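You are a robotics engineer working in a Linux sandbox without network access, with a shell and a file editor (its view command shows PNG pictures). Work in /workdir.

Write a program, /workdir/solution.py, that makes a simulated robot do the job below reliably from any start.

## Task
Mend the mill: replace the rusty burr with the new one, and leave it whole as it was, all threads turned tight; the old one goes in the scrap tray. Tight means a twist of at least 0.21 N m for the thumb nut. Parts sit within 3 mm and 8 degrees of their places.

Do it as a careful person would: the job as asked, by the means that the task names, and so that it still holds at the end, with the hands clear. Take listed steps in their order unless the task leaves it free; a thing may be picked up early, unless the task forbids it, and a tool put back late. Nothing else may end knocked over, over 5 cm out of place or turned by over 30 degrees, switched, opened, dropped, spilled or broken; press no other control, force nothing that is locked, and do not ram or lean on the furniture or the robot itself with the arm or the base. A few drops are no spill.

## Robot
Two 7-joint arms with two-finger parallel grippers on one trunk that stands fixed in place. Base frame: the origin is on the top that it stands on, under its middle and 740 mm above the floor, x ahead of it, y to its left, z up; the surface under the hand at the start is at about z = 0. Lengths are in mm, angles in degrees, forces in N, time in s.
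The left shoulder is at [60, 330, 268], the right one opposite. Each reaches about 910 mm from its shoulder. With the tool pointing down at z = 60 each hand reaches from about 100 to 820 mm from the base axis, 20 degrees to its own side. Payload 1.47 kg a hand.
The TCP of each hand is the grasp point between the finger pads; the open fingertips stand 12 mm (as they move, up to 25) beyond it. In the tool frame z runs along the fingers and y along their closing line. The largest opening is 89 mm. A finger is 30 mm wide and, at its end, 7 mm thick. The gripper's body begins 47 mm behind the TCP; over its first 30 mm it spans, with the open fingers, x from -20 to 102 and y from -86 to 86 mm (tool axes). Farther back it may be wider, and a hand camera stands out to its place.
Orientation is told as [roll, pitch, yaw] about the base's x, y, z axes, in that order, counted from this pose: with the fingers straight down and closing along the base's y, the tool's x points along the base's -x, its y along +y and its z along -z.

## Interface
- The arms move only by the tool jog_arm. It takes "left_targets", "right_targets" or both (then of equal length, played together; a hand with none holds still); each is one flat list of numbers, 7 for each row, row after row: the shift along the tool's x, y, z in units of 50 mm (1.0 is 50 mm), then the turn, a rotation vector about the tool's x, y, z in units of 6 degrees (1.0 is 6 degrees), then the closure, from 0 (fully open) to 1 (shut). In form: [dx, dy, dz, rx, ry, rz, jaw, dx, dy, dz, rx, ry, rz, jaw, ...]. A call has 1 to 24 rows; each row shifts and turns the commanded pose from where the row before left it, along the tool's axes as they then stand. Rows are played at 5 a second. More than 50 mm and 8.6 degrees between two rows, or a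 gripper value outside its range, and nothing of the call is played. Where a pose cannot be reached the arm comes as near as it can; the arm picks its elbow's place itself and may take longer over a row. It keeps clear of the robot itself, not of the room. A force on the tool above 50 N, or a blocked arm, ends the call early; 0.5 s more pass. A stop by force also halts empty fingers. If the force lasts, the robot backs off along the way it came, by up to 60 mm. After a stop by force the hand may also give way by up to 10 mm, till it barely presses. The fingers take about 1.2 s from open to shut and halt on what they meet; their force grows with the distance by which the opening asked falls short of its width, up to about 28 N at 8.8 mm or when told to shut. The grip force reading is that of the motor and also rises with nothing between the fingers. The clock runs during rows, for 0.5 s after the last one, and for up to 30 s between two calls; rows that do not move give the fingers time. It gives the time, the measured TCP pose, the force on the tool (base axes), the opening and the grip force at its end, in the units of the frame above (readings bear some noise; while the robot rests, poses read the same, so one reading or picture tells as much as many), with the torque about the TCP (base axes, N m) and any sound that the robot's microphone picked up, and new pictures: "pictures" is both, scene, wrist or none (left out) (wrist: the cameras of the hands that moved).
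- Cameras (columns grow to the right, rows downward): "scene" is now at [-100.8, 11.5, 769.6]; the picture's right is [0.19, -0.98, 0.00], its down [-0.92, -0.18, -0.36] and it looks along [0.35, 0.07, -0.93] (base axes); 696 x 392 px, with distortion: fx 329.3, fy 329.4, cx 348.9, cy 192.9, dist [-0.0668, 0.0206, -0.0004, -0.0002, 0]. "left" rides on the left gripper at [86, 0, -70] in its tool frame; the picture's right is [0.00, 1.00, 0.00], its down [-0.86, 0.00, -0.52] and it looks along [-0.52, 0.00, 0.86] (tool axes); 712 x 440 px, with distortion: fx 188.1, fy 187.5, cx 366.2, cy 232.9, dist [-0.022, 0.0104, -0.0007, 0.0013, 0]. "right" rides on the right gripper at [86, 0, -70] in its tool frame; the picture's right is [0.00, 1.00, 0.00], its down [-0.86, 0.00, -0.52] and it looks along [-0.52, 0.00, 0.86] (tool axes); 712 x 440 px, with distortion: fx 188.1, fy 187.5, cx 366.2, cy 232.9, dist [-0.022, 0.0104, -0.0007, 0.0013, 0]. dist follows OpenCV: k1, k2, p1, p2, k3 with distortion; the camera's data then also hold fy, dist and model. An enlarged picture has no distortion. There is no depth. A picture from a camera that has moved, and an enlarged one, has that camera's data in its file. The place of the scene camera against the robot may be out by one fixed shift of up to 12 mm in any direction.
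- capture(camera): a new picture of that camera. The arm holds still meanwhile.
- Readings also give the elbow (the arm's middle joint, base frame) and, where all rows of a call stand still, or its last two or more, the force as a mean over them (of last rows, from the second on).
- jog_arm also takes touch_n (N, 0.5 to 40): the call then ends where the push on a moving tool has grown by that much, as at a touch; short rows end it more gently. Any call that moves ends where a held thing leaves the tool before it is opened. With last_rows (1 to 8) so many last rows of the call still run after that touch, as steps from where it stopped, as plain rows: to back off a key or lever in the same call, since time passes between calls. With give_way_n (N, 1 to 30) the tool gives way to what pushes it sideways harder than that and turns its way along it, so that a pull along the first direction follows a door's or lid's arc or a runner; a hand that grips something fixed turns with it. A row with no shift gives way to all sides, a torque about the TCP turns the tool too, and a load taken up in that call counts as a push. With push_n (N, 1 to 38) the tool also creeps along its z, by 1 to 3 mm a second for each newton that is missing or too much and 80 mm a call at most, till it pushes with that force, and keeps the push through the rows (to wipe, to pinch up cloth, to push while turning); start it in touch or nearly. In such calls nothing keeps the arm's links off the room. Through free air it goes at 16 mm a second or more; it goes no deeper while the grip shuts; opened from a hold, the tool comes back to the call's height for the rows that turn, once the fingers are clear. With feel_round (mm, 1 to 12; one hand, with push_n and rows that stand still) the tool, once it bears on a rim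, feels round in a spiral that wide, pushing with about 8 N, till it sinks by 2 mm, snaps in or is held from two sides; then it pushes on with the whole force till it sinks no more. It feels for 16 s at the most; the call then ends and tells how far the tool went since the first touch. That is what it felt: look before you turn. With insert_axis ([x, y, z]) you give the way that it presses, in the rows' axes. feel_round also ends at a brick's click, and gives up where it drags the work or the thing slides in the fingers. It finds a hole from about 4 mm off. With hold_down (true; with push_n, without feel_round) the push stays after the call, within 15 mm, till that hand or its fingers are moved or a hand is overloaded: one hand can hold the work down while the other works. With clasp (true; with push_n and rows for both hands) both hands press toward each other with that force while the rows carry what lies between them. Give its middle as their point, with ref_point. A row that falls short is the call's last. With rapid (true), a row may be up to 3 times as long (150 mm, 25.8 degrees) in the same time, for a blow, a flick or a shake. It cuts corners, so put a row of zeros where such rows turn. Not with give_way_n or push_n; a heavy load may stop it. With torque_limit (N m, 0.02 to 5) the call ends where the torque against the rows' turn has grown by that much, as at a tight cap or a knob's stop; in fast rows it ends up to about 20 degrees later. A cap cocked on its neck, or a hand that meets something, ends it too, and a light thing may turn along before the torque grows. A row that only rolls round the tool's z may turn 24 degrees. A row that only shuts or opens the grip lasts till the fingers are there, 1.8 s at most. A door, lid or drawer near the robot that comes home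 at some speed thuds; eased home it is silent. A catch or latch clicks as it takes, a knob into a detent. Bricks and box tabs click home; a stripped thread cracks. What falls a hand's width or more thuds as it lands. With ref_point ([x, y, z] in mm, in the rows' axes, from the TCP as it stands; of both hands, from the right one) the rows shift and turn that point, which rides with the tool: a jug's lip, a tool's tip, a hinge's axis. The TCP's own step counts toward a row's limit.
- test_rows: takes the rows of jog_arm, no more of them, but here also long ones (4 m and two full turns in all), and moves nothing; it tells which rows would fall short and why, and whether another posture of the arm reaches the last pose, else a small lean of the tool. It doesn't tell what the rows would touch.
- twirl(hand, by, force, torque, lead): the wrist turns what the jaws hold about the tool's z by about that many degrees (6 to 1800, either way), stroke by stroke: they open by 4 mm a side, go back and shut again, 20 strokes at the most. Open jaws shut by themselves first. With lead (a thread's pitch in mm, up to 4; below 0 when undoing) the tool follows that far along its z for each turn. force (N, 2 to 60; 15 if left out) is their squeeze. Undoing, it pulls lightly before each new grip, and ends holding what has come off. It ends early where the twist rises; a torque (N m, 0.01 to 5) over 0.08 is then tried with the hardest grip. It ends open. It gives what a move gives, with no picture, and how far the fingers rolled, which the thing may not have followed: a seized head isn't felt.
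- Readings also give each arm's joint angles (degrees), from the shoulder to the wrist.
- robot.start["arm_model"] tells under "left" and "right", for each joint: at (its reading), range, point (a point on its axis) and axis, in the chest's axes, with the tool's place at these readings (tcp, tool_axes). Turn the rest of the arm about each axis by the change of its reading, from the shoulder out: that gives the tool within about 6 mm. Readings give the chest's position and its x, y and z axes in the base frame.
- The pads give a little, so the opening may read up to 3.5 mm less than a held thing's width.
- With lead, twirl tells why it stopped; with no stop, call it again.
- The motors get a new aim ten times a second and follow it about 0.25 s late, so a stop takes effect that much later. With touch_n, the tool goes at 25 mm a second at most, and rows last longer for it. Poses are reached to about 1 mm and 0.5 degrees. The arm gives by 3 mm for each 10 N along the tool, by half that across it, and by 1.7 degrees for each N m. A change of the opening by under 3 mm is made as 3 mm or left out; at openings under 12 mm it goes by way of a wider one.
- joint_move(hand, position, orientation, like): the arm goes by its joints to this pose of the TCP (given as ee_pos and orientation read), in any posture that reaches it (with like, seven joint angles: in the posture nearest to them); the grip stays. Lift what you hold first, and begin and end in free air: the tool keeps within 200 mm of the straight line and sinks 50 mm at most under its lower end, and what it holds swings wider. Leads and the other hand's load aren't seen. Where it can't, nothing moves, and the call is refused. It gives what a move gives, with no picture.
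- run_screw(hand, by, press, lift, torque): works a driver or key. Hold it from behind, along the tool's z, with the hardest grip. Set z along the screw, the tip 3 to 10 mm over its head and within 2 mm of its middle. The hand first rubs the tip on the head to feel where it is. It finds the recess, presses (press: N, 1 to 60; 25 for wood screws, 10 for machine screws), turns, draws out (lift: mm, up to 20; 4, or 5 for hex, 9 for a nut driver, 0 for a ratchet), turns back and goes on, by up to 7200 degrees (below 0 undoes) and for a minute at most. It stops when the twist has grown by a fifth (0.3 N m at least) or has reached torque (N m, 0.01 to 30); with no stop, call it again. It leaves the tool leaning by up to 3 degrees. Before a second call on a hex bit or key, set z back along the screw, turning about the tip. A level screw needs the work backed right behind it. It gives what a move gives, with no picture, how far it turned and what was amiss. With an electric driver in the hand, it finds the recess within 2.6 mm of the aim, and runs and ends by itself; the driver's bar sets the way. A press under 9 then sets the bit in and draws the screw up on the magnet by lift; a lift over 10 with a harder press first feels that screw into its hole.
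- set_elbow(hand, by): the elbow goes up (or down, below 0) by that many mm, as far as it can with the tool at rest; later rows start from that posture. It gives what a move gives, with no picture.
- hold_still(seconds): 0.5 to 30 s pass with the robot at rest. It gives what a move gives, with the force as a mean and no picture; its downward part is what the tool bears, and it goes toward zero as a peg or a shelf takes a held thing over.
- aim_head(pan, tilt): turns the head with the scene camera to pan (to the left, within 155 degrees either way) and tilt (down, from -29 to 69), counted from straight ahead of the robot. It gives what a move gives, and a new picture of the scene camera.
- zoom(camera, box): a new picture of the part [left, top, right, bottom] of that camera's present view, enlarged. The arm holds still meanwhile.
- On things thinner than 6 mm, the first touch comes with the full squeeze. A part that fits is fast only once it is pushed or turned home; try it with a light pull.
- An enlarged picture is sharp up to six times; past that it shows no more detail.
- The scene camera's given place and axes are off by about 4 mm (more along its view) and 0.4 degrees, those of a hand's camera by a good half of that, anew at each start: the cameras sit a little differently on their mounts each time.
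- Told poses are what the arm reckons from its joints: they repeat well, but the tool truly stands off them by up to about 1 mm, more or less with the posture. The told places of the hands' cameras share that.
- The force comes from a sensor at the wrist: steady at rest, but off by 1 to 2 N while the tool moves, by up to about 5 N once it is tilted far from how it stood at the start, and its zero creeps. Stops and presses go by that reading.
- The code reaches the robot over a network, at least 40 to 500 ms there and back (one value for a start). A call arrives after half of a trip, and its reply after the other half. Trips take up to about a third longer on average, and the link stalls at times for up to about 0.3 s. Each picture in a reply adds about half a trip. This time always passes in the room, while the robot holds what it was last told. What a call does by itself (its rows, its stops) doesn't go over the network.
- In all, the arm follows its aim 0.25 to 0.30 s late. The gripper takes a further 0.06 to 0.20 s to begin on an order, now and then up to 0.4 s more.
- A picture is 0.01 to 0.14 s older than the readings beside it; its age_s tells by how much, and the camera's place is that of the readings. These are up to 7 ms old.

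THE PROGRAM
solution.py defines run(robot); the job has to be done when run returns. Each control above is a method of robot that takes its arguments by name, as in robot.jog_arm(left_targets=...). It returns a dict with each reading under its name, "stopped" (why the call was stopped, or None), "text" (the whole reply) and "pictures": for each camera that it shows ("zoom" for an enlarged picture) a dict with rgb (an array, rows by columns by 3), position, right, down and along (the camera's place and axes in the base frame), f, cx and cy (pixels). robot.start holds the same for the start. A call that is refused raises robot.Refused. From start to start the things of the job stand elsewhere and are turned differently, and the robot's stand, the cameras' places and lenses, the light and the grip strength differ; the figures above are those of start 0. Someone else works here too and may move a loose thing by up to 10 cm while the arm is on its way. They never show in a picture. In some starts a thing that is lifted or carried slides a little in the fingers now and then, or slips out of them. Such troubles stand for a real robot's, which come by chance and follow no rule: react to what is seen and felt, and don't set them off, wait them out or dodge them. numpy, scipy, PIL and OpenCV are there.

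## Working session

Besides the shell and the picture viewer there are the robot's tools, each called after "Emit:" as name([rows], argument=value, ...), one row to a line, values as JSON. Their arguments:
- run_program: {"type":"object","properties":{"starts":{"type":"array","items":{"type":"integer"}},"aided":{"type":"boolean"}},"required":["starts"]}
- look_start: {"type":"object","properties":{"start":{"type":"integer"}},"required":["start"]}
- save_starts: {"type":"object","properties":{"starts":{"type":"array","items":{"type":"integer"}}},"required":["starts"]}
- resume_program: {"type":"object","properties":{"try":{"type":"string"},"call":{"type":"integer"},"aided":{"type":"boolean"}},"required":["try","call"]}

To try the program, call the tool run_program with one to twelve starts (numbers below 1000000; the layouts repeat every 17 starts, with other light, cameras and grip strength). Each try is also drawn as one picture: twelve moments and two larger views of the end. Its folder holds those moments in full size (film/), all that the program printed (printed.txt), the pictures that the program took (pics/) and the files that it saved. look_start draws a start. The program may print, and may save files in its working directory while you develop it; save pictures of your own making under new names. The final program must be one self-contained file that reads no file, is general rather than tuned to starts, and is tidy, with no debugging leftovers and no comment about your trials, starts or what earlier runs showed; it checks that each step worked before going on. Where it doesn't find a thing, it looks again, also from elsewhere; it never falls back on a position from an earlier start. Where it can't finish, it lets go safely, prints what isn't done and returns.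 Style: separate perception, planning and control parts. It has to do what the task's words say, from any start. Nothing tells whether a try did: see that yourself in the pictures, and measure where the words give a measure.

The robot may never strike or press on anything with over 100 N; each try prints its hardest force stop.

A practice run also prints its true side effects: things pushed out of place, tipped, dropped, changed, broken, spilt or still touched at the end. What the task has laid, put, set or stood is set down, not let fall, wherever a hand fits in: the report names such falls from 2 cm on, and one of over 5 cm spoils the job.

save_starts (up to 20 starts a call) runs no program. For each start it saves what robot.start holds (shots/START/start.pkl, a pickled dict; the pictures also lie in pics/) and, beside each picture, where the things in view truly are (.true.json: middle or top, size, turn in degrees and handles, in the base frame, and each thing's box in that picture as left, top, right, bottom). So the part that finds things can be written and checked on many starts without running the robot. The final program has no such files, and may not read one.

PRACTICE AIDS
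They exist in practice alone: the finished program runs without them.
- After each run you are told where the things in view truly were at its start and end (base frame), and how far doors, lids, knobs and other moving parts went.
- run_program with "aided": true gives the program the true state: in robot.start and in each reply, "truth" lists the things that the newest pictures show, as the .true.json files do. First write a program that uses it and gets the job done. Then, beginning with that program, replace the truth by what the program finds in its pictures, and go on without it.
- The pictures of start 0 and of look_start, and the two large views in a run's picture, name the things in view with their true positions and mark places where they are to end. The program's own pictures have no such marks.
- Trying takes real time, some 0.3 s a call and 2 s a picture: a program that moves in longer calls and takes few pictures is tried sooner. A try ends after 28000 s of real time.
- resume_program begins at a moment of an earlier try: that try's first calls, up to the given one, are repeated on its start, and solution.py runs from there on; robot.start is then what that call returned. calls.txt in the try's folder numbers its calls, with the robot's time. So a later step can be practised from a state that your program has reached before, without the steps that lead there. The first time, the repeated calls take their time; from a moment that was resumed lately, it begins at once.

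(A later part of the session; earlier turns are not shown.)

```bash
cd /workdir; cat src/d_planning.py
```

```text
# ----------------------------------------------------------------------------------------------------
# Planning. A stance is a pose of a hand: x, y and z of the TCP, and yaw. The fingers point straight
# down, unless a pitch follows.
# ----------------------------------------------------------------------------------------------------

FINGER_REACH = 25       # fingertips beyond the TCP, near a grip
FINGER_PLAY = 14        # the hand opens this much wider than a part
LOOSE_HEIGHT = 55       # higher than any loose part on the table
CARRYING_HEIGHT = 32    # of a load over the open table; it clears the tray's rim
OVER_MILL = 175         # the TCP's height where the fingertips clear the whole mill
HIGH = 390
TWIST_LIMIT = 150
CHART_DOUBT = 20        # an unknown thing may stand this much nearer than the pictures show
TILTS = (-12, 66)       # the hand's pitch as it takes a fallen part, and as it stands it up
CRANK_LEAD = 3.2        # the crank is seated this far anticlockwise, as the nut drags it back
ROBOT = [(0, 0, 50, 800), (48, 0, 28, 800), (60, 330, 60, 800), (60, -330, 60, 800)]    # trunk and arm mounts, as discs


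class Reach:
    """The geometry of one arm. In polar terms a stance is azimuth, radius and the twist of the wrist."""

    def __init__(self, model, chest):
        self.model, self.chest = model, np.asarray(chest, float)
        self.shoulder = (self.chest + model["point"][0])[:2]

    def tool_pose(self, joints):
        points = np.array([*self.model["point"], self.model["tcp"]], float)
        axes, frame = np.array(self.model["axis"], float), np.array(self.model["tool_axes"], float)
        for i, change in enumerate(np.radians(np.subtract(joints, self.model["at"]))):
            turn = Rotation.from_rotvec(axes[i] * change / np.linalg.norm(axes[i])).as_matrix().T
            points[i + 1:] = (points[i + 1:] - points[i]) @ turn + points[i]
            axes[i + 1:] = axes[i + 1:] @ turn
            frame = frame @ turn
        return self.chest + points[-1], frame.T

    def polar(self, stances):
        stances = np.asarray(stances, float)
        x, y = np.moveaxis(stances[..., :2] - self.shoulder, -1, 0)
        azimuth = np.degrees(np.arctan2(y, x))
        return np.stack([azimuth, np.hypot(x, y), wrap(stances[..., 3] - azimuth - 180)], -1)

    def stances(self, polar, z):
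        azimuth, radius, twist = np.moveaxis(np.asarray(polar, float), -1, 0)
        x, y = radius * unit(azimuth)
        return np.stack([x + self.shoulder[0], y + self.shoulder[1], z + 0 * x, azimuth + 180 + twist], -1)

    def solve(self, position, axes, guess, swivel):
        """The joint angles near a guess that give a pose of the tool, with the third joint at an angle."""
        def misses(others):
            reached, reached_axes = self.tool_pose(np.insert(others, 2, swivel))
            return np.hstack([reached - position, 100 * (reached_axes - axes).ravel()])

        return np.insert(least_squares(misses, np.delete(guess, 2)).x, 2, swivel)

    def posture(self, stance):
        """Joint angles for a stance, with the whole arm in one upright plane."""
        azimuth, _, twist = self.polar(stance)
        sense = np.sign(self.model["axis"][0][2])
        return self.solve(stance[:3], tool_axes(stance[3]), [sense * azimuth, 0, 0, 120, 0, 60, -sense * twist], 0)

    def swivel(self, stance):
        """The third joint's angle for going to a stance. Where the arm cannot fold up enough, its elbow has to swing out."""
        return -25 * (self.posture(stance[:4])[3] > self.model["range"][3][1] - 1)

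    def high_stance(self, place):
        """A stance above everything on the table, as near to a place as the arm gets up there."""
        azimuth, radius, _ = self.polar([*place[:2], 0, 0])
        return self.stances([azimuth, np.clip(radius, 270, 430), 0], HIGH)

    def margin(self, places, nearest=170, farthest=705):
        """How far places lie inside the ring that the hand reaches."""
        radius = np.linalg.norm(np.asarray(places)[..., :2] - self.shoulder, axis=-1)
        return np.minimum(radius - nearest, farthest - radius)


@dataclass(eq=False)
class Part:
    kind: Kind
    foot: np.ndarray
    yaw: float
    place: str                  # "mill" (on its seat), "spindle" (short of it), "table", "tray", "hand" or "lost"
    lie: Lie = None             # how it lies, if it has fallen over; foot and yaw are then the lie's
    fell: bool = False          # it may be upside down
    askew: bool = False         # it may sit badly in the fingers, and wants a new grip
    misses: list = field(default_factory=list)      # the hand's yaws in the tries that failed to take it
    mill_turn: float = 0.0      # the grip's turn with which it came off the mill
    grip_turn: float = 0.0      # the hand's yaw counted from the part's
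    grip_width: float = 0.0
    grip_offset: np.ndarray = field(default_factory=lambda: np.zeros(3))    # the foot from the TCP, tool axes

    @property
    def loose(self):
        return self.place in ("table", "tray")

    @property
    def shape(self):
        return self.lie or self.kind

    def update(self, sighting):
        self.foot, self.lie = sighting.foot, sighting.lie
        if self.shape.period:
            self.yaw += wrap(sighting.yaw - self.yaw, self.shape.period)

    def discs(self):
        return [(*(self.foot[:2] + x * unit(self.yaw)), radius, self.foot[2] + top) for x, radius, top in self.shape.discs]

    def penalty(self, stances):
        return 60 * sum(np.abs(wrap(np.array(stances)[:, 3] - yaw)) < 45 for yaw in self.misses)

    def hold(self, turn):
        """The stance and the width for gripping a fallen part, with the hand turned from it by a multiple of 90."""
        x, y, width = self.lie.holds[round(turn / 90) % 2]
        pitch = TILTS[0] * (self.lie.tipped and abs(turn) < 45)
        place = self.foot + turned(self.yaw) @ (x, y, FINGER_REACH + 2 + 0.15 * abs(pitch))
        return np.array([*place, self.yaw + turn, pitch]), width

    def grip_stance(self, yaw):
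        return np.array([*self.foot[:2], self.foot[2] + self.kind.tips + FINGER_REACH, yaw])

    def held_stance(self, foot, yaw):
        """The stance in which the hand holds this part with its foot at a place."""
        return np.array([*(foot - tool_axes(yaw) @ self.grip_offset), yaw])


def hand_discs(width, held=None):
    """Upright discs that cover the hand and its load: x and y in the frame of its yaw, radius, bottom from the TCP."""
    half = (width + FINGER_PLAY) / 2
    discs = [(0, 0, 48, 47), (-45, 0, 36, 47), (-78, 0, 32, 47)]
    for side in (-1, 1):
        discs += [(0, side * (half + 3), 17, -FINGER_REACH), (0, side * (half + 22), 20, 0), (0, side * 54, 32, 47)]
    if held:
        bottom = -held.grip_offset[2]
        discs += [(*(x * unit(-held.grip_turn)), radius, bottom - 0.2 * x) for x, radius, _ in held.shape.discs]
    return np.array(discs, float)


def leaning_discs(lie, side):
    """Discs that cover a hand that leans over with a fallen part, and the wrist behind it, which bends to one side."""
    x, y, _ = lie.holds[-1]
    return np.array([(0, 0, 45, -FINGER_REACH), (x, y, lie.radius - abs(y), -FINGER_REACH), (55, -52, 36, -10),
                     (55, 52, 36, -10), (110, 0, 50, -5), (200, 0, 50, 30), (225, 70 * side, 55, 30)])


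def leaning_height(lie):
    """The TCP's height at which a leaning hand, or the fallen part in it, meets the table."""
    x, y, _ = lie.holds[0]
    corners = (np.vstack(lie.solids) - (x, y, FINGER_REACH + 4)) @ turned(0, TILTS[1] - TILTS[0]).T
    return max(FINGER_REACH, -corners[:, 2].min())


def disc_places(stances, discs):
    """The x and y of each of the hand's discs in each stance."""
    cos, sin = unit(stances[..., 3:4])
    return stances[..., :1] + cos * discs[:, 0] - sin * discs[:, 1], stances[..., 1:2] + sin * discs[:, 0] + cos * discs[:, 1]


class Bench:
    """What is known of the table: the mill, the tray, the parts, and where something else stands."""

    def __init__(self):
        self.mill = self.tray = None
        self.parts = {}
        self.avoided = []
        self.open_space = self.inland = np.zeros(TABLE.shape)

    def build_mill(self):
        for kind in (OLD_BURR, BUSH, HOPPER, COLLAR, CRANK, NUT):
            self.parts[kind] = Part(kind, at_height(self.mill.foot, kind.seat), self.mill.yaw, "mill")

    def held(self):
        return next((part for part in self.parts.values() if part.place == "hand"), None)

    def seat_yaw(self, kind):
        return self.mill.yaw + CRANK_LEAD * (kind is CRANK)

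    def in_tray(self, places, margin=0.0):
        local = (np.asarray(places)[..., :2] - self.tray.foot[:2]) @ turned(self.tray.yaw)[:2, :2]
        return np.all(np.abs(local) < np.divide(TRAY_SIZE, 2) + margin, axis=-1)

    def locate(self, part, sighting):
        """Notes where a loose part has been seen, and tells whether it has."""
        if sighting:
            part.update(sighting)
            part.place = "tray" if self.in_tray(sighting.foot) else "table"
        return bool(sighting)

    def best_sighting(self, sightings, part):
        """The best of those sightings of a fallen part that are not where something else is known to be."""
        def possible(sighting):
            others = [] if sighting.lie.adrift else self.obstacles(apart_from=part) * (1, 1, 0.8, 1)
            return (TABLE.lookup(self.open_space, sighting.foot) > -CHART_DOUBT - 10
                    and all(distance(disc, sighting.foot) > disc[2] for disc in (*ROBOT, *others)))

        return better(*filter(possible, sightings))

    def look_alikes(self, part):
        """Discs that cover the robot and the other loose parts."""
        return ROBOT + [disc for other in self.parts.values() if other.loose and other is not part for disc in other.discs()]

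    def obstacles(self, apart_from=None):
        """Upright discs that cover all known things: x, y, radius and top."""
        discs = [(*self.mill.foot[:2], MILL_RADIUS, 50), (*self.mill.foot[:2], 8, STUD_TOP)]
        discs += [(x, y, 7, TRAY_HEIGHT) for x, y, _ in self.tray.place(TRAY_RIM)[0][::4]]
        for part in self.parts.values():
            if part is not apart_from and part.place not in ("hand", "lost"):
                discs += part.discs()
        return np.array([*discs, *self.avoided])

    def chart(self, views):
        """Takes all that is neither bare table nor a known thing as tall, and notes each cell's distance from it."""
        cells = TABLE.points(0)[..., :2]
        bare = np.any([bare_table(view) for view in views], axis=0) | self.in_tray(cells)
        for x, y, radius, _ in (*ROBOT, *self.obstacles()):
            bare |= np.linalg.norm(cells - (x, y), axis=-1) < radius + 22
        self.open_space = signed_distance(~ndimage.binary_opening(~bare, np.ones((7, 7)))) - CHART_DOUBT

    def clearance(self, stances, discs, apart_from=None):
        """The least gap between the hand's discs and anything that stands up to them, for each stance."""
        x, y = disc_places(stances, discs)
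        gaps = TABLE.lookup(self.open_space, np.stack([x, y], -1)) - discs[:, 2]
        for ox, oy, radius, top in (*ROBOT, *self.obstacles(apart_from)):
            gap = np.hypot(x - ox, y - oy) - radius - discs[:, 2]
            gaps = np.where(stances[..., 2:3] + discs[:, 3] < top + 6, np.minimum(gaps, gap), gaps)
        return gaps.min(-1)

    def lowest(self, stances, discs):
        """The least height of the TCP at which the hand's discs pass over the known things near them, for each stance."""
        x, y = disc_places(stances, discs)
        floors = np.full(x.shape, float(CARRYING_HEIGHT))
        for ox, oy, radius, top in self.obstacles():
            floors = np.where(np.hypot(x - ox, y - oy) < radius + discs[:, 2] + 14, np.maximum(floors, top + 10), floors)
        return (floors - discs[:, 3]).max(-1)

    def safe_height(self):
        """The TCP's height at which the fingertips pass over all known things."""
        return self.obstacles()[:, 3].max() + 12 + FINGER_REACH


def ease(bench, reach, stances, discs, apart_from=None):
    """Rates stances by the room round the hand and the twist of the wrist."""
    twist = np.abs(reach.polar(stances)[..., 2])
    room = np.minimum(bench.clearance(stances, discs, apart_from), 45)
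    return np.where(twist < TWIST_LIMIT, room - 0.04 * twist - 0.5 * np.maximum(twist - 120, 0), -np.inf)


def best_first(stances, scores, count=12):
    return [stances[i] for i in np.argsort(-scores)[:count] if np.isfinite(scores[i])]


def perch(bench, reach, place):
    """A high stance as near to a place as the hand gets without jutting over the table's edge, where a wall may stand."""
    wanted = reach.high_stance(place)
    azimuth, radius, _ = reach.polar(wanted)
    stances = reach.stances([(azimuth + turn, r, 0) for turn in range(-90, 91, 10) for r in (radius, 270)], HIGH)
    jut = np.maximum(60 - TABLE.lookup(bench.inland, stances[:, :2] - 90 * unit(stances[:, 3]).T), 0)
    return stances[np.argmin(np.linalg.norm(stances[:, :2] - wanted[:2], axis=1) + 20 * jut)]


def viewing_stances(bench, reach, place, twist, aside):
    """Ways to hold the hand over a place, so far aside that the camera is nearer to it, best first.

    They have room, lie within reach, and come near to a wanted twist.
    """
    twists = np.arange(-135, 136, 15)
    yaws = reach.polar([*place[:2], 0, 0])[0] + 180 + twists
    polar = reach.polar([(*(place[:2] + aside * unit(yaw)), 0, yaw) for yaw in yaws])
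    polar[:, 1] = np.clip(polar[:, 1], 150, 665)
    stances = reach.stances(polar, bench.safe_height())
    return best_first(stances, ease(bench, reach, stances, hand_discs(NUT.width)) - 0.1 * np.abs(twists - twist), len(twists))


def grip_stances(bench, reach, part):
    """Ways to take a part, best first. The way in which it came off the mill is sure to put it back."""
    turns = np.arange(0, 360, 180 if part.kind.period >= 180 else 30)
    stances = np.array([part.grip_stance(part.yaw + part.mill_turn + turn) for turn in turns])
    if part.loose:
        scores = ease(bench, reach, stances, hand_discs(part.kind.width), part)
        scores[0] += 25 * (part.kind is not NEW_BURR)
    else:
        scores = ease(bench, reach, stances + (0, 0, LOOSE_HEIGHT, 0), hand_discs(part.kind.width), part)
    return best_first(stances, scores - part.penalty(stances))


def holding_stances(bench, reach, part):
    """Ways to take a fallen part as it lies, best first. Only with the hand not turned from it can it be stood up."""
    stances, widths = zip(*(part.hold(turn) for turn in range(0, 360, 180 // len(part.lie.holds))))
    scores = np.array([ease(bench, reach, stance, hand_discs(width), part) for stance, width in zip(stances, widths)])
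    scores[0] += 50 * (scores[0] > 0)
    return best_first(stances, scores - part.penalty(stances))


def seating_stances(bench, reach, part):
    """Ways to hold a part on its seat in the mill, best first: as it came off, else turned so that it looks the same."""
    turns = part.grip_turn + np.arange(0, 360, part.kind.period or 30)
    seat = at_height(bench.mill.foot, part.kind.seat)
    stances = np.array([part.held_stance(seat, bench.seat_yaw(part.kind) + turn) for turn in turns])
    scores = ease(bench, reach, stances + (0, 0, 2 * LOOSE_HEIGHT, 0), hand_discs(part.kind.width))
    return best_first(stances, scores + 60 * (np.abs(wrap(turns - part.mill_turn)) < 15) * (part.kind is not NEW_BURR))


def free_spots(bench, reaches, twists):
    """Places on the table that are in easy reach of these arms, each with the yaws of these twists of the first arm."""
    spots = Grid((120, -600), (600, 600), 20).points(0).reshape(-1, 3)
    spots = spots[np.all([reach.margin(spots, 220, 620) > 0 for reach in reaches], axis=0) & ~bench.in_tray(spots)]
    azimuths = reaches[0].polar(np.hstack([spots, spots[:, :1]]))[:, 0]
    return [(spot, azimuth + 180 + twist) for spot, azimuth in zip(spots, azimuths) for twist in twists]


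def parking_stances(bench, reach, part, start, taker):
    """Free spots on the table for a held part, best first. They lie near by, well within reach, and suit the next grip."""
    stances = np.array([part.held_stance(*spot) for spot in free_spots(bench, (reach, taker), np.arange(-120, 121, 30))])
    discs = hand_discs(part.kind.width, part)
    next_grips = stances + (0, 0, 0, (0 if part.lie else part.mill_turn) - part.grip_turn)
    fit = (bench.clearance(stances, discs) > 12) & (ease(bench, taker, next_grips, hand_discs(part.kind.width)) > 5)
    twisting = np.abs(reach.polar(stances)[:, 2] - reach.polar(start)[2])
    way = np.mean([np.linalg.norm(stances[:, :2] - end[:2], axis=1) for end in (start, bench.mill.foot)], 0) + 0.7 * twisting
    brink = np.maximum(160 - TABLE.lookup(bench.inland, stances), 0) - np.minimum(taker.margin(stances, 280, 590), 0)
    return best_first(stances, np.where(fit, ease(bench, reach, stances, discs) - 0.08 * way - 0.3 * brink, -np.inf), 30)[::3]


def leaning_stances(bench, reach, part, start):
    """Places to stand a fallen part up, best first. The hand leans over sideways, which keeps the wrist off the table."""
    spots = free_spots(bench, (reach,), (-135, -115, -95, -75, 75, 95, 115, 135))
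    stances = np.array([(*spot[:2], FINGER_REACH, yaw) for spot, yaw in spots])
    twists = reach.polar(stances)[:, 2]
    room = np.where(twists < 0, *(bench.clearance(stances, leaning_discs(part.lie, side)) for side in (1, -1)))
    room = np.minimum(room, bench.clearance(stances, hand_discs(part.grip_width) - (20, 0, 0, 0)) + 10)
    wrists, far_ends = stances[:, :2] + 225 * unit(stances[:, 3]).T, stances[:, :2] + 2.2 * part.lie.holds[-1][1] * unit(stances[:, 3] + 90).T
    room = np.minimum(room, reach.margin([wrists, far_ends], 240, 640).min(0))
    way = np.linalg.norm(stances[:, :2] - start[:2], axis=1) + np.abs(twists - reach.polar(start)[2])
    brink = np.maximum(160 - TABLE.lookup(bench.inland, stances), 0)
    return best_first(stances, np.where(room > -12, np.minimum(room, 40) - 0.02 * way - 0.1 * brink, -np.inf), 30)[::2]


def tray_stances(bench, reach, part):
    """Ways to stand a held part in the tray, best first."""
    axes = turned(bench.tray.yaw)
    spots = np.array([bench.tray.foot + axes @ (x, y, TRAY_FLOOR) for x in (-22, 0, 22) for y in (-8, 0, 8)])
    stances = np.array([part.held_stance(spot, yaw) for spot in spots for yaw in range(0, 360, 30)])
    scores = ease(bench, reach, stances, hand_discs(part.kind.width)) + 3 * np.minimum(reach.margin(stances), 10)
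    return best_first(stances, scores - 0.5 * np.linalg.norm(stances[:, :2] - bench.tray.foot[:2], axis=1))


class Roadmap:
    """The cheapest ways from a stance through a polar lattice. Tight places make a stretch count for more.

    An empty hand travels over all known things. A loaded one keeps its load low and over the open table where it can;
    near the shoulder the arm does not get low.
    """
    FIRST, STEP, SHAPE = np.array([-140, 150, -TWIST_LIMIT]), np.array([3.5, 20, 20]), (81, 29, 16)
    WEIGHTS = np.array([1, 1, 0, 3])

    def __init__(self, bench, reach, start, discs):
        self.bench, self.reach, self.start, self.discs = bench, reach, start, discs
        cells = np.argwhere(np.ones(self.SHAPE))
        self.polar, self.cells = self.FIRST + self.STEP * cells, cKDTree(cells)
        stances = self.stances(self.polar)
        rates = (1 + 0.04 * np.maximum(25 - bench.clearance(stances, discs), 0) ** 2
                 + (stances[:, 2] - stances[:, 2].min()) / 30 - np.minimum(reach.margin(stances, 250, 620), 0) / 30)
        if bench.held():
            rates += 2 * (bench.clearance(stances, np.array([(0, 0, 35, -HIGH)])) < 0)
        a, b = self.cells.query_pairs(1.8, output_type="ndarray").T
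        costs = np.linalg.norm((stances[a] - stances[b]) * self.WEIGHTS, axis=1) * (rates[a] + rates[b])
        self.before = csgraph.dijkstra(coo_matrix((costs, (a, b)), (len(cells),) * 2), False, self.node(start), True)[1]

    def node(self, stance):
        return self.cells.query((self.reach.polar(stance) - self.FIRST) / self.STEP)[1]

    def stances(self, polar):
        stances = self.reach.stances(polar, self.bench.safe_height())
        if self.bench.held():
            stances[:, 2] = np.maximum(self.bench.lowest(stances, self.discs), np.interp(polar[:, 1], (150, 205), (135, 30)))
        return stances

    def route(self, goal):
        """A path to a stance over a goal; None if it would be tighter anywhere than at its ends."""
        nodes = [self.node(goal)]
        while self.before[nodes[0]] >= 0:
            nodes.insert(0, self.before[nodes[0]])
        first, last = self.reach.polar([self.start, goal[:4]])
        corners = np.array([first, *self.polar[nodes[1:-1]], last])
        corners[1:-1] = ndimage.uniform_filter1d(corners, 3, axis=0)[1:-1]
        steps = np.linalg.norm(np.diff(self.reach.stances(corners, 0), axis=0) * self.WEIGHTS, axis=1)
        gone = np.cumsum([0, *steps])
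        marks = np.linspace(0, gone[-1], min(int(gone[-1] / 26) + 2, 21))
        polar = np.transpose([np.interp(marks, gone, values) for values in corners.T])
        path = self.stances(polar)
        gaps = self.bench.clearance(path, self.discs)
        if gaps.min() < min(gaps[0], gaps[-1], 0) - 5:
            return None
        if self.bench.held():
            path[:, 2] = ndimage.maximum_filter1d(path[:, 2], 3)
            return list(path)
        path[:, 2] = np.interp(polar[:, 1], (450, 620), (max(self.start[2], path[0, 2]), path[0, 2]))
        return [*path[1:], np.array([*goal[:2], self.bench.safe_height(), goal[3]])]


def fitness(bench, reach, other):
    """Rates an arm as the worker: it has to reach the mill, clear of the other's shoulder, and should reach the rest.

    Its elbow needs room, as a wall may stand at any of the table's edges but the one behind the robot.
    """
    elbow_room = TABLE.lookup(bench.inland, reach.shoulder + [(0, 0), (300, 0)]).max()
    at_mill = min(reach.margin(bench.mill.foot, 150, 665), distance(bench.mill.foot, other.shoulder) - 190)
    loose = [reach.margin(bench.parts[NEW_BURR].foot), reach.margin(bench.tray.foot) + 15]
    return 4 * min(at_mill, 0) + 0.2 * min(at_mill, 150) + np.clip(loose, -15, 30).sum() + min(elbow_room - 240, 0)
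```

```bash
cd /workdir; cat src/e_control.py; cat dev/debug.py; cat dev/loop.sh dev/h_loop.py dev/build.sh
```

```text
# ----------------------------------------------------------------------------------------------------
# Control
# ----------------------------------------------------------------------------------------------------

FULL_OPENING = 88.8
ROWS_PER_CALL = 24
UPRIGHT = (-10, 0, 20, 0, 10, 0)    # joints 2 to 7


class Arm:
    """One arm with its gripper and camera. It keeps track of the commanded pose, to which the rows add."""

    def __init__(self, robot, side):
        self.robot, self.side = robot, side
        self.reach = Reach(robot.start["arm_model"][side], robot.start["chest position"])
        self.read(robot.start)
        self.aim, self.aim_axes = self.position, self.axes
        self.jaw = float(np.clip(1 - self.opening / FULL_OPENING, 0, 1))
        self.lens = Camera(robot.start["pictures"][side])
        self.lens_offset, self.lens_turn = (self.lens.eye - self.position) @ self.axes, self.lens.axes @ self.axes
        self.upright = False

    def read(self, reply):
        self.position = np.array(reply[f"{self.side}_ee_pos"], float)
        self.axes = turned(*reply[f"{self.side}_orientation"][::-1]) @ FINGERS_DOWN
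        self.force = np.array(reply[f"{self.side}_force"], float)
        self.opening = reply[f"{self.side}_gripper_width"]
        self.joints = np.array(reply[f"{self.side}_joint angles"], float)

    @property
    def yaw(self):
        return wrap(bearing(self.aim_axes[:, 1]) - 90)

    @property
    def stance(self):
        return np.array([*self.aim, self.yaw])

    def rows(self, stances, step, turn):
        """Rows that lead from the commanded pose through these stances."""
        rows, position, axes = [], self.aim, self.aim_axes
        for stance in stances if np.ndim(stances[0]) else [stances]:
            goal, goal_axes = np.array(stance[:3]), tool_axes(*stance[3:])
            shift, spin = goal - position, Rotation.from_matrix(axes.T @ goal_axes).as_rotvec()
            count = int(np.ceil(max(np.linalg.norm(shift) / step, np.degrees(np.linalg.norm(spin)) / turn, 0.5)))
            for k in range(count):
                local = (axes @ Rotation.from_rotvec(spin * k / count).as_matrix()).T @ shift
                rows.append([*(local / count / 50), *(np.degrees(spin) / count / 6), self.jaw])
            position, axes = goal, goal_axes
        return rows

    def targets(self, rows):
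        return {f"{self.side}_targets": [float(value) for row in rows for value in row]}

    def play(self, rows, **guards):
        """Plays rows, and tells whether one of the guards ended them."""
        guards = {name: limit for name, limit in guards.items() if limit}
        for first in range(0, len(rows), ROWS_PER_CALL):
            batch, before = rows[first:first + ROWS_PER_CALL], self.aim
            reply = self.robot.jog_arm(**self.targets(batch), **guards)
            self.read(reply)
            for row in batch:
                self.aim = self.aim + self.aim_axes @ row[:3] * 50
                self.aim_axes = self.aim_axes @ Rotation.from_rotvec(np.radians(row[3:6]) * 6).as_matrix()
            short = "out of reach" in reply["text"]
            if reply["stopped"] or short or "push_n" in guards:
                self.aim, self.aim_axes = self.position, self.axes
            elif np.linalg.norm(self.aim - before) > 15:
                self.aim = (self.aim + self.position) / 2
            if short:
                raise Setback(f"the {self.side} arm fell short of its aim")
            if reply["stopped"]:
                if "asked" in reply["stopped"] or ("feel_round" in guards and "left the tool" not in reply["stopped"]):
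                    return True
                raise Setback(reply["stopped"])
        return False

    def move(self, stances, step=40, turn=8, **guards):
        return self.play(self.rows(stances, step, turn), **guards)

    def can_move(self, stances):
        rows = self.rows(stances, np.inf, 170)
        return "fall short" not in self.robot.test_rows(**self.targets(rows))["text"]

    def to_height(self, z, step=30, **guards):
        return self.move([*self.aim[:2], z, self.yaw], step, **guards)

    def roll(self, angle, sink=0.0, turn=24, **guards):
        """Turns clockwise, as seen from above, about the fingers' axis."""
        count = int(np.ceil(abs(angle) / turn))
        return self.play([[0, 0, sink / count / 50, 0, 0, angle / count / 6, self.jaw]] * count, **guards) if count else False

    def set_opening(self, width):
        jaw = float(np.clip(1 - width / FULL_OPENING, 0, 1))
        if jaw != self.jaw:
            self.jaw = jaw
            self.play([[0, 0, 0, 0, 0, 0, jaw]] * 2)

    def rest(self, seconds=1.0):
        self.read(self.robot.hold_still(seconds=seconds))
        self.aim, self.aim_axes = self.position, self.axes

    def feel_in(self, force):
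        """Feels round on a rim till what the hand holds sinks in, and pushes that home."""
        self.play([[0, 0, 0, 0, 0, 0, self.jaw]] * 12, push_n=force, feel_round=3)

    def look(self, point=None, radius=None):
        """The whole picture of the hand's camera, or an enlarged one of a ball round a point.

        The camera's place is reckoned from the tool's, so that what it sees is true to the fingers.
        """
        self.read(self.robot.hold_still(seconds=0.5))
        lens = self.lens
        lens.eye, lens.axes = self.position + self.axes @ self.lens_offset, self.lens_turn @ self.axes.T
        if point is None:
            view = View(self.robot.capture(camera=self.side)["pictures"][self.side])
        else:
            view = View(self.robot.zoom(camera=self.side, box=lens.box_round(point, radius))["pictures"]["zoom"])
        view.eye, view.axes = lens.eye, lens.axes
        return view

    def move_joints(self, position, axes, joints):
        """Goes by the joints to a pose, in a posture near to the one given. Tells whether the robot took the order."""
        orientation = Rotation.from_matrix(axes @ FINGERS_DOWN).as_euler("xyz", degrees=True)
        try:
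            reply = self.robot.joint_move(hand=self.side, position=position.tolist(), orientation=orientation.tolist(),
                                          like=joints.tolist())
        except self.robot.Refused:
            return False
        self.read(reply)
        self.aim, self.aim_axes = self.position, self.axes
        if reply["stopped"]:
            raise Setback(reply["stopped"])
        return True

    def swing(self, joints, splits=3):
        """Goes to a posture; where the way is refused, in two halves."""
        if not self.move_joints(*self.reach.tool_pose(joints), joints):
            if not splits:
                raise Setback(f"the {self.side} arm cannot swing to its place")
            self.swing((self.joints + joints) / 2, splits - 1)
            self.swing(joints, splits - 1)

    def straighten(self, swivel=0, leeway=8):
        """Brings the elbow, which drifts sideways as the hand travels, back to an angle from the arm's plane. The tool stays put."""
        position, axes, drift = self.aim, self.aim_axes, abs(self.joints[2] - swivel)
        if drift > leeway:
            for angle in np.linspace(self.joints[2], swivel, int(drift / 25 + 0.7) + 1)[1:]:
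                if not self.move_joints(position, axes, self.reach.solve(position, axes, self.joints, angle)):
                    break

    def rise(self):
        """Straight up till the fingers clear the mill; where that is barred, by the joints."""
        if self.aim[2] < OVER_MILL:
            if self.can_move([[*self.aim[:2], OVER_MILL, self.yaw]]):
                self.to_height(OVER_MILL)
            else:
                self.swing(self.reach.posture(self.reach.high_stance(self.aim)))

    def withdraw(self):
        """Up and away from everything on the table."""
        if not self.upright:
            self.rise()
            high = self.reach.high_stance(self.aim)
            high[2:] = max(high[2], self.aim[2]), self.yaw
            if self.can_move([high]):
                self.move(high)

    def stand_upright(self, facing=None):
        """Out of the way of the head camera and the other arm. The shoulder leaves most room where it faces."""
        if self.upright and (facing is None or distance(facing, self.reach.shoulder) > 330):
            return
        self.withdraw()
        joints = np.array([self.reach.posture(self.reach.high_stance(self.aim if facing is None else facing))[0], *UPRIGHT])
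        if np.abs(joints - self.joints).max() > 12:
            self.swing(joints)
        self.upright = True

    def go_high(self, stance):
        """From anywhere to a high stance, with the arm in its natural posture."""
        self.withdraw()
        self.swing(self.reach.posture(stance))
        self.upright = False




# ---- development only
np.set_printoptions(precision=2, suppress=True, linewidth=200)
_T = [0.0]
def _f(x):
    if isinstance(x, (float, np.floating)): return f"{x:.2f}"
    if isinstance(x, (list, tuple)): return "(" + " ".join(map(_f, x)) + ")"
    return str(x)
def note(*a): print(f"[{_T[0]:.0f} c{_N[0]}]", *map(_f, a))
_N = [0]
class _Spy:
    def __init__(s, r): s._r = r
    def __getattr__(s, k):
        v = getattr(s._r, k)
        if k in ("start", "Refused"): return v
        def call(**kw):
            _N[0] += 1
            try: out = v(**kw)
            except s._r.Refused as e:
                note("REFUSED", k, str(e)[:200]); raise
            _T[0] = out.get("time", _T[0])
            if k == "test_rows" and "fall short" in out["text"]: note("  test:", out["text"][:150])
            if k != "test_rows":
                extra = [t for t in out["text"].split("\n") if any(w in t for w in ("sound", "heard", "thud", "click", "crack", "out of reach"))]
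                if extra: note("  !!", extra)
                if out["stopped"] and "asked" not in out["stopped"]: note("  STOP", out["stopped"])
            return out
        return call
_run = run
def run(robot): _run(_Spy(robot))

import pickle as _pk, sys as _sys, types as _ty, io as _io
_KINDS = {k.name: k for k in (NUT, CRANK, COLLAR, HOPPER, BUSH, OLD_BURR, NEW_BURR)}
_CLS = {c.__name__: c for c in (Arm, Reach, Part, Bench, Sighting, Camera, View)}
_LIES = [l for ls in LIES.values() for l in ls] + [OVERTURNED[COLLAR], OVERTURNED[BUSH]] + list(ADRIFT.values()) + [OVERTURNED[HOPPER]]
def _enc(o):
    if isinstance(o, Lie): return ("__lie", _LIES.index(o))
    if isinstance(o, Kind): return ("__kind", o.name)
    if type(o).__name__ in _CLS: return ("__obj", type(o).__name__, {k: _enc(v) for k, v in vars(o).items() if k != "robot"})
    if isinstance(o, dict): return ("__dict", type(o) is Counter, [(_enc(k), _enc(v)) for k, v in o.items()])
    if isinstance(o, (list, tuple)): return ("__seq", isinstance(o, tuple), [_enc(v) for v in o])
    return o
def _dec(o):
    if not isinstance(o, tuple): return o
    if o[0] == "__kind": return _KINDS[o[1]]
    if o[0] == "__lie": return _LIES[o[1]]
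    if o[0] == "__obj":
        x = object.__new__(_CLS[o[1]]); o[1] == "Part" and setattr(x, "misses", []); x.__dict__.update({k: _dec(v) for k, v in o[2].items()}); return x
    if o[0] == "__dict":
        d = {_dec(k): _dec(v) for k, v in o[2]}; return Counter(d) if o[1] else d
    s = [_dec(v) for v in o[2]]; return tuple(s) if o[1] else s
def checkpoint(job):
    st = dict(arms=job.arms, arm=job.arms.index(job.arm), worker=job.arms.index(job.worker), balks=job.balks, bench=job.bench,
              stroke=job.stroke, left=len(job.steps), n=_N[0])
    _pk.dump(_enc(st), open(f"state_{_N[0]}.pkl", "wb"))
    note("== next:", job.steps[0][0] if job.steps else "end")
def restored(robot, blob):
    st = _dec(_pk.loads(blob)); robot = _Spy(robot); _N[0] = st["n"]
    class R: start = dict(pictures={})
    A = Arm.__init__; Arm.__init__ = lambda *a: None
    job = Repair(R); Arm.__init__ = A
    job.robot, job.arms = robot, st["arms"]
    for a in job.arms: a.robot = robot
    job.arm, job.worker = job.arms[st["arm"]], job.arms[st["worker"]]
    job.balks, job.bench, job.stroke = st["balks"], st["bench"], st["stroke"]
    job.steps = job.steps[len(job.steps) - st["left"]:]
    return job
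def true(job, name):
    r = job.robot._r.capture(camera="scene") if False else job.robot.capture(camera=job.arm.side)
    t = r.get("truth") or []
    t = t.get("things", t) if isinstance(t, dict) else t
    return next((x for x in t if x.get("name") == name), None)
import builtins as _b
_LOG = []
def note(*a): _LOG.append(f"[{_T[0]:.0f} c{_N[0]}] " + " ".join(map(_f, a))); open("log.txt", "a").write(_LOG[-1] + "\n")
def print(*a, **k): note("PRINT", *a); _b.print(*[str(x)[:110] for x in a])
#!/bin/bash
# loop.sh RUN "step words" "python settings": builds the repeated-drop test, prints the call to resume from
cd /workdir; n=$(grep "== next: $2" runs/$1/log.txt | head -1 | sed 's/.* c\([0-9]*\)\].*/\1/')
(cat dev/h_chaos.py; echo "$3"; cat dev/h_loop.py) > /tmp/go.py
dev/resume.sh runs/$1/state_$n.pkl /tmp/go.py | grep -v "unused"; echo "call $n"
# resume hook: the next part is taken off and put on again and again, with a drop each time
def go(job):
    kind = ONLY[0]
    def reset(): _J[kind] = 0
    job.steps = sum([[("reset", reset), *job.moves((kind,), place)] for _ in range(LOOPS) for place in ("table", "mill")], [])
    job.do()
#!/bin/bash
# build.sh [extra dev files...]
cd /workdir; cat src/*.py dev/debug.py "$@" > solution.py; python3 dev/lint.py; python3 -c "import ast;ast.parse(open('/workdir/solution.py').read())"; wc -l solution.py
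```

```bash
cd /workdir; sed -n 1,340p src/f_job.py
```

```text
# ----------------------------------------------------------------------------------------------------
# The job
# ----------------------------------------------------------------------------------------------------

ATTEMPTS = 12
TILES = [(x, y, 20) for x in (270, 480) for y in (230, -230)] + [(270, 0, 20), (250, 480, 20), (250, -480, 20)]
NUT_FREE = NUT.seat + THREAD_TURNS * THREAD_PITCH      # height of the nut's foot where its thread takes
NUT_OPENING = 38
TIGHT = 0.3             # well over the twist that is asked for
HARDEST_TWIST = 0.5


class Repair:
    def __init__(self, robot):
        self.robot = robot
        self.arms = [Arm(robot, side) for side in HANDS]
        self.arm = self.worker = self.arms[0]       # the arm in use, and the one that works on the mill
        self.balks = Counter()                      # how often an arm has found no way to a thing
        self.bench = Bench()
        self.views = [View(picture) for picture in robot.start["pictures"].values()]    # of the whole table
        self.stroke = None                          # the yaws between which the worker can turn over the nut
        self.steps = [("find the mill, the tray and the new burr", self.survey), ("measure the mill", self.measure_mill),
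                      *self.moves((NUT, CRANK, COLLAR, HOPPER, BUSH), "table"), *self.moves((OLD_BURR,), "tray"),
                      *self.moves((NEW_BURR, BUSH, HOPPER, COLLAR, CRANK), "mill"),
                      ("screw the thumb nut tight", self.fasten), ("check the tray", self.check_tray)]

    def moves(self, kinds, place):
        words = {"table": "lay the {} aside", "tray": "put the {} in the tray", "mill": "put on the {}"}[place]
        return [(words.format(kind.name), partial(self.bring, kind, place)) for kind in kinds]

    # Looking --------------------------------------------------------------------------------------

    def overviews(self):
        """Ever more enlarged pictures of the table: from the head, then from each hand at several places."""
        for arm in self.arms:
            arm.stand_upright()
        whole = View(self.robot.aim_head(pan=0, tilt=69)["pictures"]["scene"])
        self.bench.inland = inland(whole)
        yield whole
        for tile in TILES:
            yield View(self.robot.zoom(camera="scene", box=whole.box_round(tile, 185))["pictures"]["zoom"])
        for arm in self.arms:
            for tile in TILES:
                if TABLE.lookup(self.bench.inland, tile) > 0 and distance(perch(self.bench, arm.reach, tile), tile) < 130:
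                    self.go_high(arm, tile)
                    yield arm.look(tile, 185)

    def survey(self):
        """Finds the mill, the tray and the new burr, and charts the table."""
        bench, burr = self.bench, None
        bench.mill = bench.tray = None
        for count, view in enumerate(self.overviews(), 1):
            self.views.append(view)
            if view.dist is None:
                bench.mill = better(bench.mill, find_mill(view, *view.extent()))
                bench.tray = better(bench.tray, find_tray(view, *view.extent()))
                burr = better(burr, find_part(view, NEW_BURR, *view.extent()))
            if count >= 3 and bench.mill and bench.tray and burr:
                note("survey", count, bench.mill.foot, bench.tray.foot, burr.foot)
                bench.parts[NEW_BURR] = Part(NEW_BURR, burr.foot, 0.0, "table")
                bench.avoided = [(*bench.mill.foot[:2], 105, 142)]
                return bench.chart(self.views)
        raise Setback("not all things are to be seen")

    def measure_mill(self):
        """Chooses the worker, and measures the spindle's place, the crank's heading and the camera's place on the hand."""
        bench = self.bench
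        arm = self.worker = max(self.arms, key=lambda arm: fitness(bench, arm.reach, self.other(arm).reach)
                                - 300 * self.balks[arm.side, NUT])
        self.go_high(arm, bench.mill.foot)
        self.views.append(arm.look())
        bench.chart(self.views)
        self.go_over_mill()
        mill = find_mill(arm.look(at_height(bench.mill.foot, 100), 120), bench.mill.foot, 50)
        if not mill:
            self.survey()
            raise Setback("the mill is not where it was seen")
        bench.mill = mill
        self.go_over_mill()
        self.stroke = self.free_stroke()
        views = self.sight_spindle(100, 0, lambda view: find_mill(view, mill.foot, 12))
        heading = crank_heading(views, mill.foot)
        if heading is None:
            raise Setback("the crank is not to be seen")
        mill.yaw, bench.avoided = heading, []
        bench.build_mill()
        bench.chart(self.views)
        self.reach_for(arm, bench.parts[NUT])
        self.sight_spindle(45, NUT.seat, lambda view: find_part(view, NUT, at_height(mill.foot, NUT.seat), 6))
        bench.build_mill()

    def sight_spindle(self, radius, height, find):
        """Looks from all over the stroke at a thing on the spindle, and corrects the spindle's and the camera's place."""
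        arm, mill, looks = self.worker, self.bench.mill, []
        for yaw in np.linspace(*self.stroke, 5):
            self.turn_to(yaw)
            view = arm.look(at_height(mill.foot, 112), radius)
            found = find(view)
            if found:
                looks.append((view, found.foot - (0, 0, height), arm.axes))
        if len(looks) < 3:
            raise Setback("the mill is not seen from enough sides")
        views, places, frames = zip(*looks)
        axis, shift, miss = calibrate(places, frames)
        note("mill", arm.side, axis, shift, miss, len(looks), self.stroke)
        if miss > 0.8:
            raise Setback("the looks at the mill do not agree")
        mill.foot, arm.lens_offset = axis, arm.lens_offset + shift
        for view, axes in zip(views, frames):
            view.eye = view.eye + axes @ shift
        return views

    def find_loose(self, view, part, centre, span, fallen):
        """Finds a part on the table or on the tray's floor. It has to stand upright, unless it may have fallen."""
        bench = self.bench
        found = find_part(view, part.kind, at_height(centre, 0), span)
        if found and bench.in_tray(found.foot):
            found = find_part(view, part.kind, at_height(found.foot, TRAY_FLOOR), 12) or found
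        if found and distance(found.foot, bench.mill.foot) < 45:
            found = None
        if fallen and not found:
            sightings = find_fallen(view.without(bench.look_alikes(part)), part.kind, at_height(centre, 0), span)
            found = bench.best_sighting(sightings, part)
        note("spot", part.kind.name, found and (found.foot, found.foot - part.foot, found.yaw, found.support, found.lie and LIES[part.kind].index(found.lie)))
        return found

    def spot(self, view, part, span, fallen=False):
        """Looks in a picture for a loose part within a span of its last place, and notes where it is."""
        return self.bench.locate(part, self.find_loose(view, part, part.foot, span, fallen))

    def spot_near(self, arm, part):
        """Looks for an upright part from above, widely and then more closely. One that does not show is lost."""
        found = any(self.spot(arm.look(part.foot + (0, 0, 20), radius), part, radius - 15) for radius in (140, 70))
        if not found:
            part.place = "lost"
        return found

    def look_at_spindle(self, kind, yaw):
        axis = self.bench.mill.foot
        view = self.arm.look(at_height(axis, (kind.seat + STUD_TOP) / 2), 90 if kind in (HOPPER, CRANK) else 55)
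        found = find_on_spindle(view, kind, axis, yaw, np.arange(kind.seat, STUD_TOP, 3))
        note("on spindle", kind.name, found and (found.foot[2], found.yaw, found.pitch, found.support))
        return found

    def search(self, part):
        """Looks for a part that is not where it was: round that place from several sides, then all over the table.

        One that lies in no known way, or cannot be taken as it seems to lie, is gripped anyhow, to be laid elsewhere.
        """
        bench, kind, views = self.bench, part.kind, []
        over_mill, span = distance(part.foot, bench.mill.foot) < 52, 140 + 0.5 * part.foot[2] * (not part.misses)
        arm = self.worker if over_mill else self.arm_for(part.foot, kind)
        for twist in (0, 90, -90):
            self.go_over(arm, bench.mill.foot if over_mill else part.foot, kind, twist, aside=0 if over_mill else 45)
            if over_mill and len(part.misses) < 3 and bench.locate(part, self.look_at_spindle(kind, part.yaw)):
                part.place = "spindle"
                return
            view = arm.look(at_height(part.foot, 20), span + 10)
            if len(part.misses) < 2 and self.spot(view, part, span, fallen=True):
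                return
            views.append(view.without(bench.look_alikes(part)))
        if len(part.misses) < 6 and bench.locate(part, bench.best_sighting(find_adrift(views, kind, part.foot, span - 30), part)):
            note("adrift", kind.name, part.foot)
            return self.take_fallen(part)
        part.misses, found = [], None
        for count, view in enumerate(self.overviews()):
            if view.dist is None:
                found = better(found, self.find_loose(view, part, *view.extent(), fallen=True))
            if count >= len(TILES) and bench.locate(part, found):
                return
        if over_mill and bench.parts[HOPPER].place == "mill":
            self.plan_emptying(part)
        raise Setback(f"the {kind.name} is nowhere to be had")

    def plan_emptying(self, part):
        """A part may lie deep in the hopper. That has to come off first, and go back on if the new burr is in."""
        in_the_way = [kind for kind in (CRANK, COLLAR, HOPPER) if self.bench.parts[kind].place == "mill"]
        back_on = in_the_way[::-1] if self.bench.parts[NEW_BURR].place == "mill" else []
        self.steps[:0] = self.moves([*in_the_way, part.kind], "table") + self.moves(back_on, "mill")

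    def look_between_fingers(self, part):
        kind = part.kind
        view = self.arm.look(part.foot + (0, 0, kind.top / 2), 75 if kind in (HOPPER, CRANK) else 40)
        found = find_part(view, kind, at_height(self.arm.position, part.foot[2]), 3, part.yaw)
        note("between", kind.name, found and (self.arm.axes.T @ (found.foot - part.foot), found.yaw - part.yaw, found.support))
        if found:
            if part.fell and kind in (COLLAR, BUSH) and shows_mouth(view, kind, found):
                found.lie = OVERTURNED[kind]
            part.update(found)
        return bool(found)

    def look_at_tray(self):
        """Finds the tray anew, if need be from higher up or from afar, and tells whether it is still where it was."""
        arm, bench = self.arm, self.bench
        before = bench.tray.foot
        for _ in range(2):
            tray = find_tray(arm.look(before, 170), before, 130)
            note("tray", tray and (tray.foot, tray.support))
            if tray:
                bench.tray = tray
                return distance(tray.foot, before) < 10
            arm.to_height(min(arm.aim[2] + 70, 240))
        self.put_aside()
        bench.tray = next(filter(None, (find_tray(view, *view.extent()) for view in self.overviews())), bench.tray)
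        raise Setback("the tray is not where it was")

    # Moving about ---------------------------------------------------------------------------------

    def other(self, arm):
        return self.arms[1 - self.arms.index(arm)]

    def use(self, arm, place):
        self.other(arm).stand_upright(facing=place)
        self.arm = arm

    def arm_for(self, place, kind):
        """The worker, unless the other arm gets to a place better."""
        return max(self.arms, key=lambda arm: min(arm.reach.margin(place), 0) + 5 * (arm is self.worker)
                   - 50 * self.balks[arm.side, kind])

    def go_high(self, arm, place):
        self.use(arm, place)
        arm.go_high(perch(self.bench, arm.reach, place))

    def get_ready(self, arm, place, kind):
        """Takes an empty hand up into free air, and opens it for a part."""
        if arm.upright:
            self.go_high(arm, place)
        if arm.aim[2] < self.bench.safe_height() - 3:
            arm.to_height(self.bench.safe_height())
        arm.straighten()
        arm.set_opening(kind.width + FINGER_PLAY)

    def travel(self, arm, goals, kind):
        """Takes the hand over the first of these stances to which it finds a way, and returns that."""
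        held, roadmap = self.bench.held(), None
        if held and abs(arm.joints[2]) > 50:
            self.draw_off(held)
            arm.to_height(max(arm.aim[2] + 8, self.bench.safe_height()))
            arm.straighten()
        for goal in goals:
            self.use(arm, goal)
            if not held:
                self.get_ready(arm, goal, kind)
            roadmap = roadmap or Roadmap(self.bench, arm.reach, arm.stance, hand_discs(kind.width, held))
            path = roadmap.route(goal)
            if not path: note("no route", goal)
            if path and arm.can_move([*path, goal]):
                if held:
                    self.draw_off(held)
                arm.move(path, step=32 if held else 40)
                note("way", kind.name, bool(held), len(path), self.bench.clearance(np.array(path), roadmap.discs).min(), arm.joints.round())
                swivel = arm.reach.swivel(goal)
                arm.straighten(swivel, leeway=35 if held and not swivel else 8)
                return goal
        self.balks[arm.side, kind] += 1
        raise Setback(f"the {arm.side} hand finds no way to its place for the {kind.name}")

    def go_over(self, arm, place, kind, twist=0, aside=45):
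        self.travel(arm, viewing_stances(self.bench, arm.reach, place, twist, aside), kind)

    def go_over_mill(self):
        self.go_over(self.worker, self.bench.mill.foot, NUT, aside=0)

    def turn_to(self, yaw):
        """Rolls the working hand to a yaw within its stroke."""
        middle = np.mean(self.stroke)
        self.worker.roll(wrap(self.worker.yaw - middle) - wrap(yaw - middle))

    def free_stroke(self):
        """The least and greatest yaw to which the hand can roll from here, both at this height and down at the nut."""
        arm = self.worker
        twist, ends = arm.reach.polar(arm.stance)[2], []
        for sense in (-1, 1):
            for turn in np.arange(125 - sense * twist, -1, -20):
                sweep = np.array([arm.stance + (0, 0, 0, sense * t) for t in np.linspace(0, turn, 9)])
                low = sweep[::-1] + (0, 0, NUT.seat + NUT.tips + FINGER_REACH - arm.aim[2], 0)
                if self.bench.clearance(sweep, hand_discs(NUT.width)[:3]).min() > -10 and arm.can_move([*sweep, *low]):
                    break
            ends.append(arm.yaw + sense * max(turn, 0))
        if ends[1] - ends[0] < 60:
            self.balks[arm.side, NUT] += 1
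            raise Setback(f"the {arm.side} hand has no room to turn over the mill")
        return ends[0], ends[0] + (ends[1] - ends[0]) // 30 * 30

    # Handling -------------------------------------------------------------------------------------

    def bring(self, kind, place):
        """Takes a part from wherever it is to the table, the tray or its seat in the mill."""
        part = self.bench.parts[kind]
        for _ in range(20):
            if part.place == "lost":
                self.search(part)
            elif part.lie:
                self.stand_up(part)
            elif part.place == place:
                return
            elif part.place == "mill" and kind is NUT:
                self.unscrew(part)
            elif part.place != "hand":
                self.pick_up(part)
            elif place == "mill" and self.arm is self.worker and not part.askew:
                self.seat(part)
            elif place == "tray" and self.arm is self.arm_for(self.bench.tray.foot, kind):
                self.scrap(part)
            else:
                self.park(part, self.arm_for(self.bench.tray.foot, kind) if place == "tray" else self.worker)
        raise Setback(f"the {kind.name} does not get to its place")

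    def miss(self, part, what):
        """Gives up a try at taking a part. If it may not be where it was thought, it is to be looked for again."""
        part.misses.append(self.arm.yaw)
        if part.place == "spindle" or (part.loose and len(part.misses) > 1):
            part.place = "lost"
        raise Setback(f"{what} the {part.kind.name}")

    def grip(self, part, width=None):
        self.arm.set_opening(0)
        part.grip_width = width or part.kind.width
        if part.lie and part.lie.adrift:
            part.grip_width = max(self.arm.opening, 4.5 if part.kind is HOPPER else BUSH.top)
        if abs(self.arm.opening - part.grip_width) > 2 + bool(part.lie):
            self.miss(part, "the fingers did not meet")

    def reach_for(self, arm, part):
        """Brings the open fingers round a part. A loose one is looked for again from above."""
        kind, bench = part.kind, self.bench
        stance = self.travel(arm, grip_stances(bench, arm.reach, part), kind)
        for _ in range(3 * part.loose):
            expected = part.foot
            if not self.spot_near(arm, part):
                self.miss(part, "the camera does not show")
            stance = self.travel(arm, grip_stances(bench, arm.reach, part), kind)
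            if distance(expected, part.foot) < 30:
                break
        clear = max(LOOSE_HEIGHT + FINGER_REACH, stance[2] + 20) if part.loose else STUD_TOP + 8 + FINGER_REACH
        if arm.move([*stance[:2], clear, stance[3]], touch_n=12 * part.loose) or arm.move(stance, step=5, touch_n=4):
            if kind is not HOPPER or arm.position[2] > stance[2] + 5:     # something in the bowl may stop them a little high
                self.miss(part, "the fingers touched something over")
```

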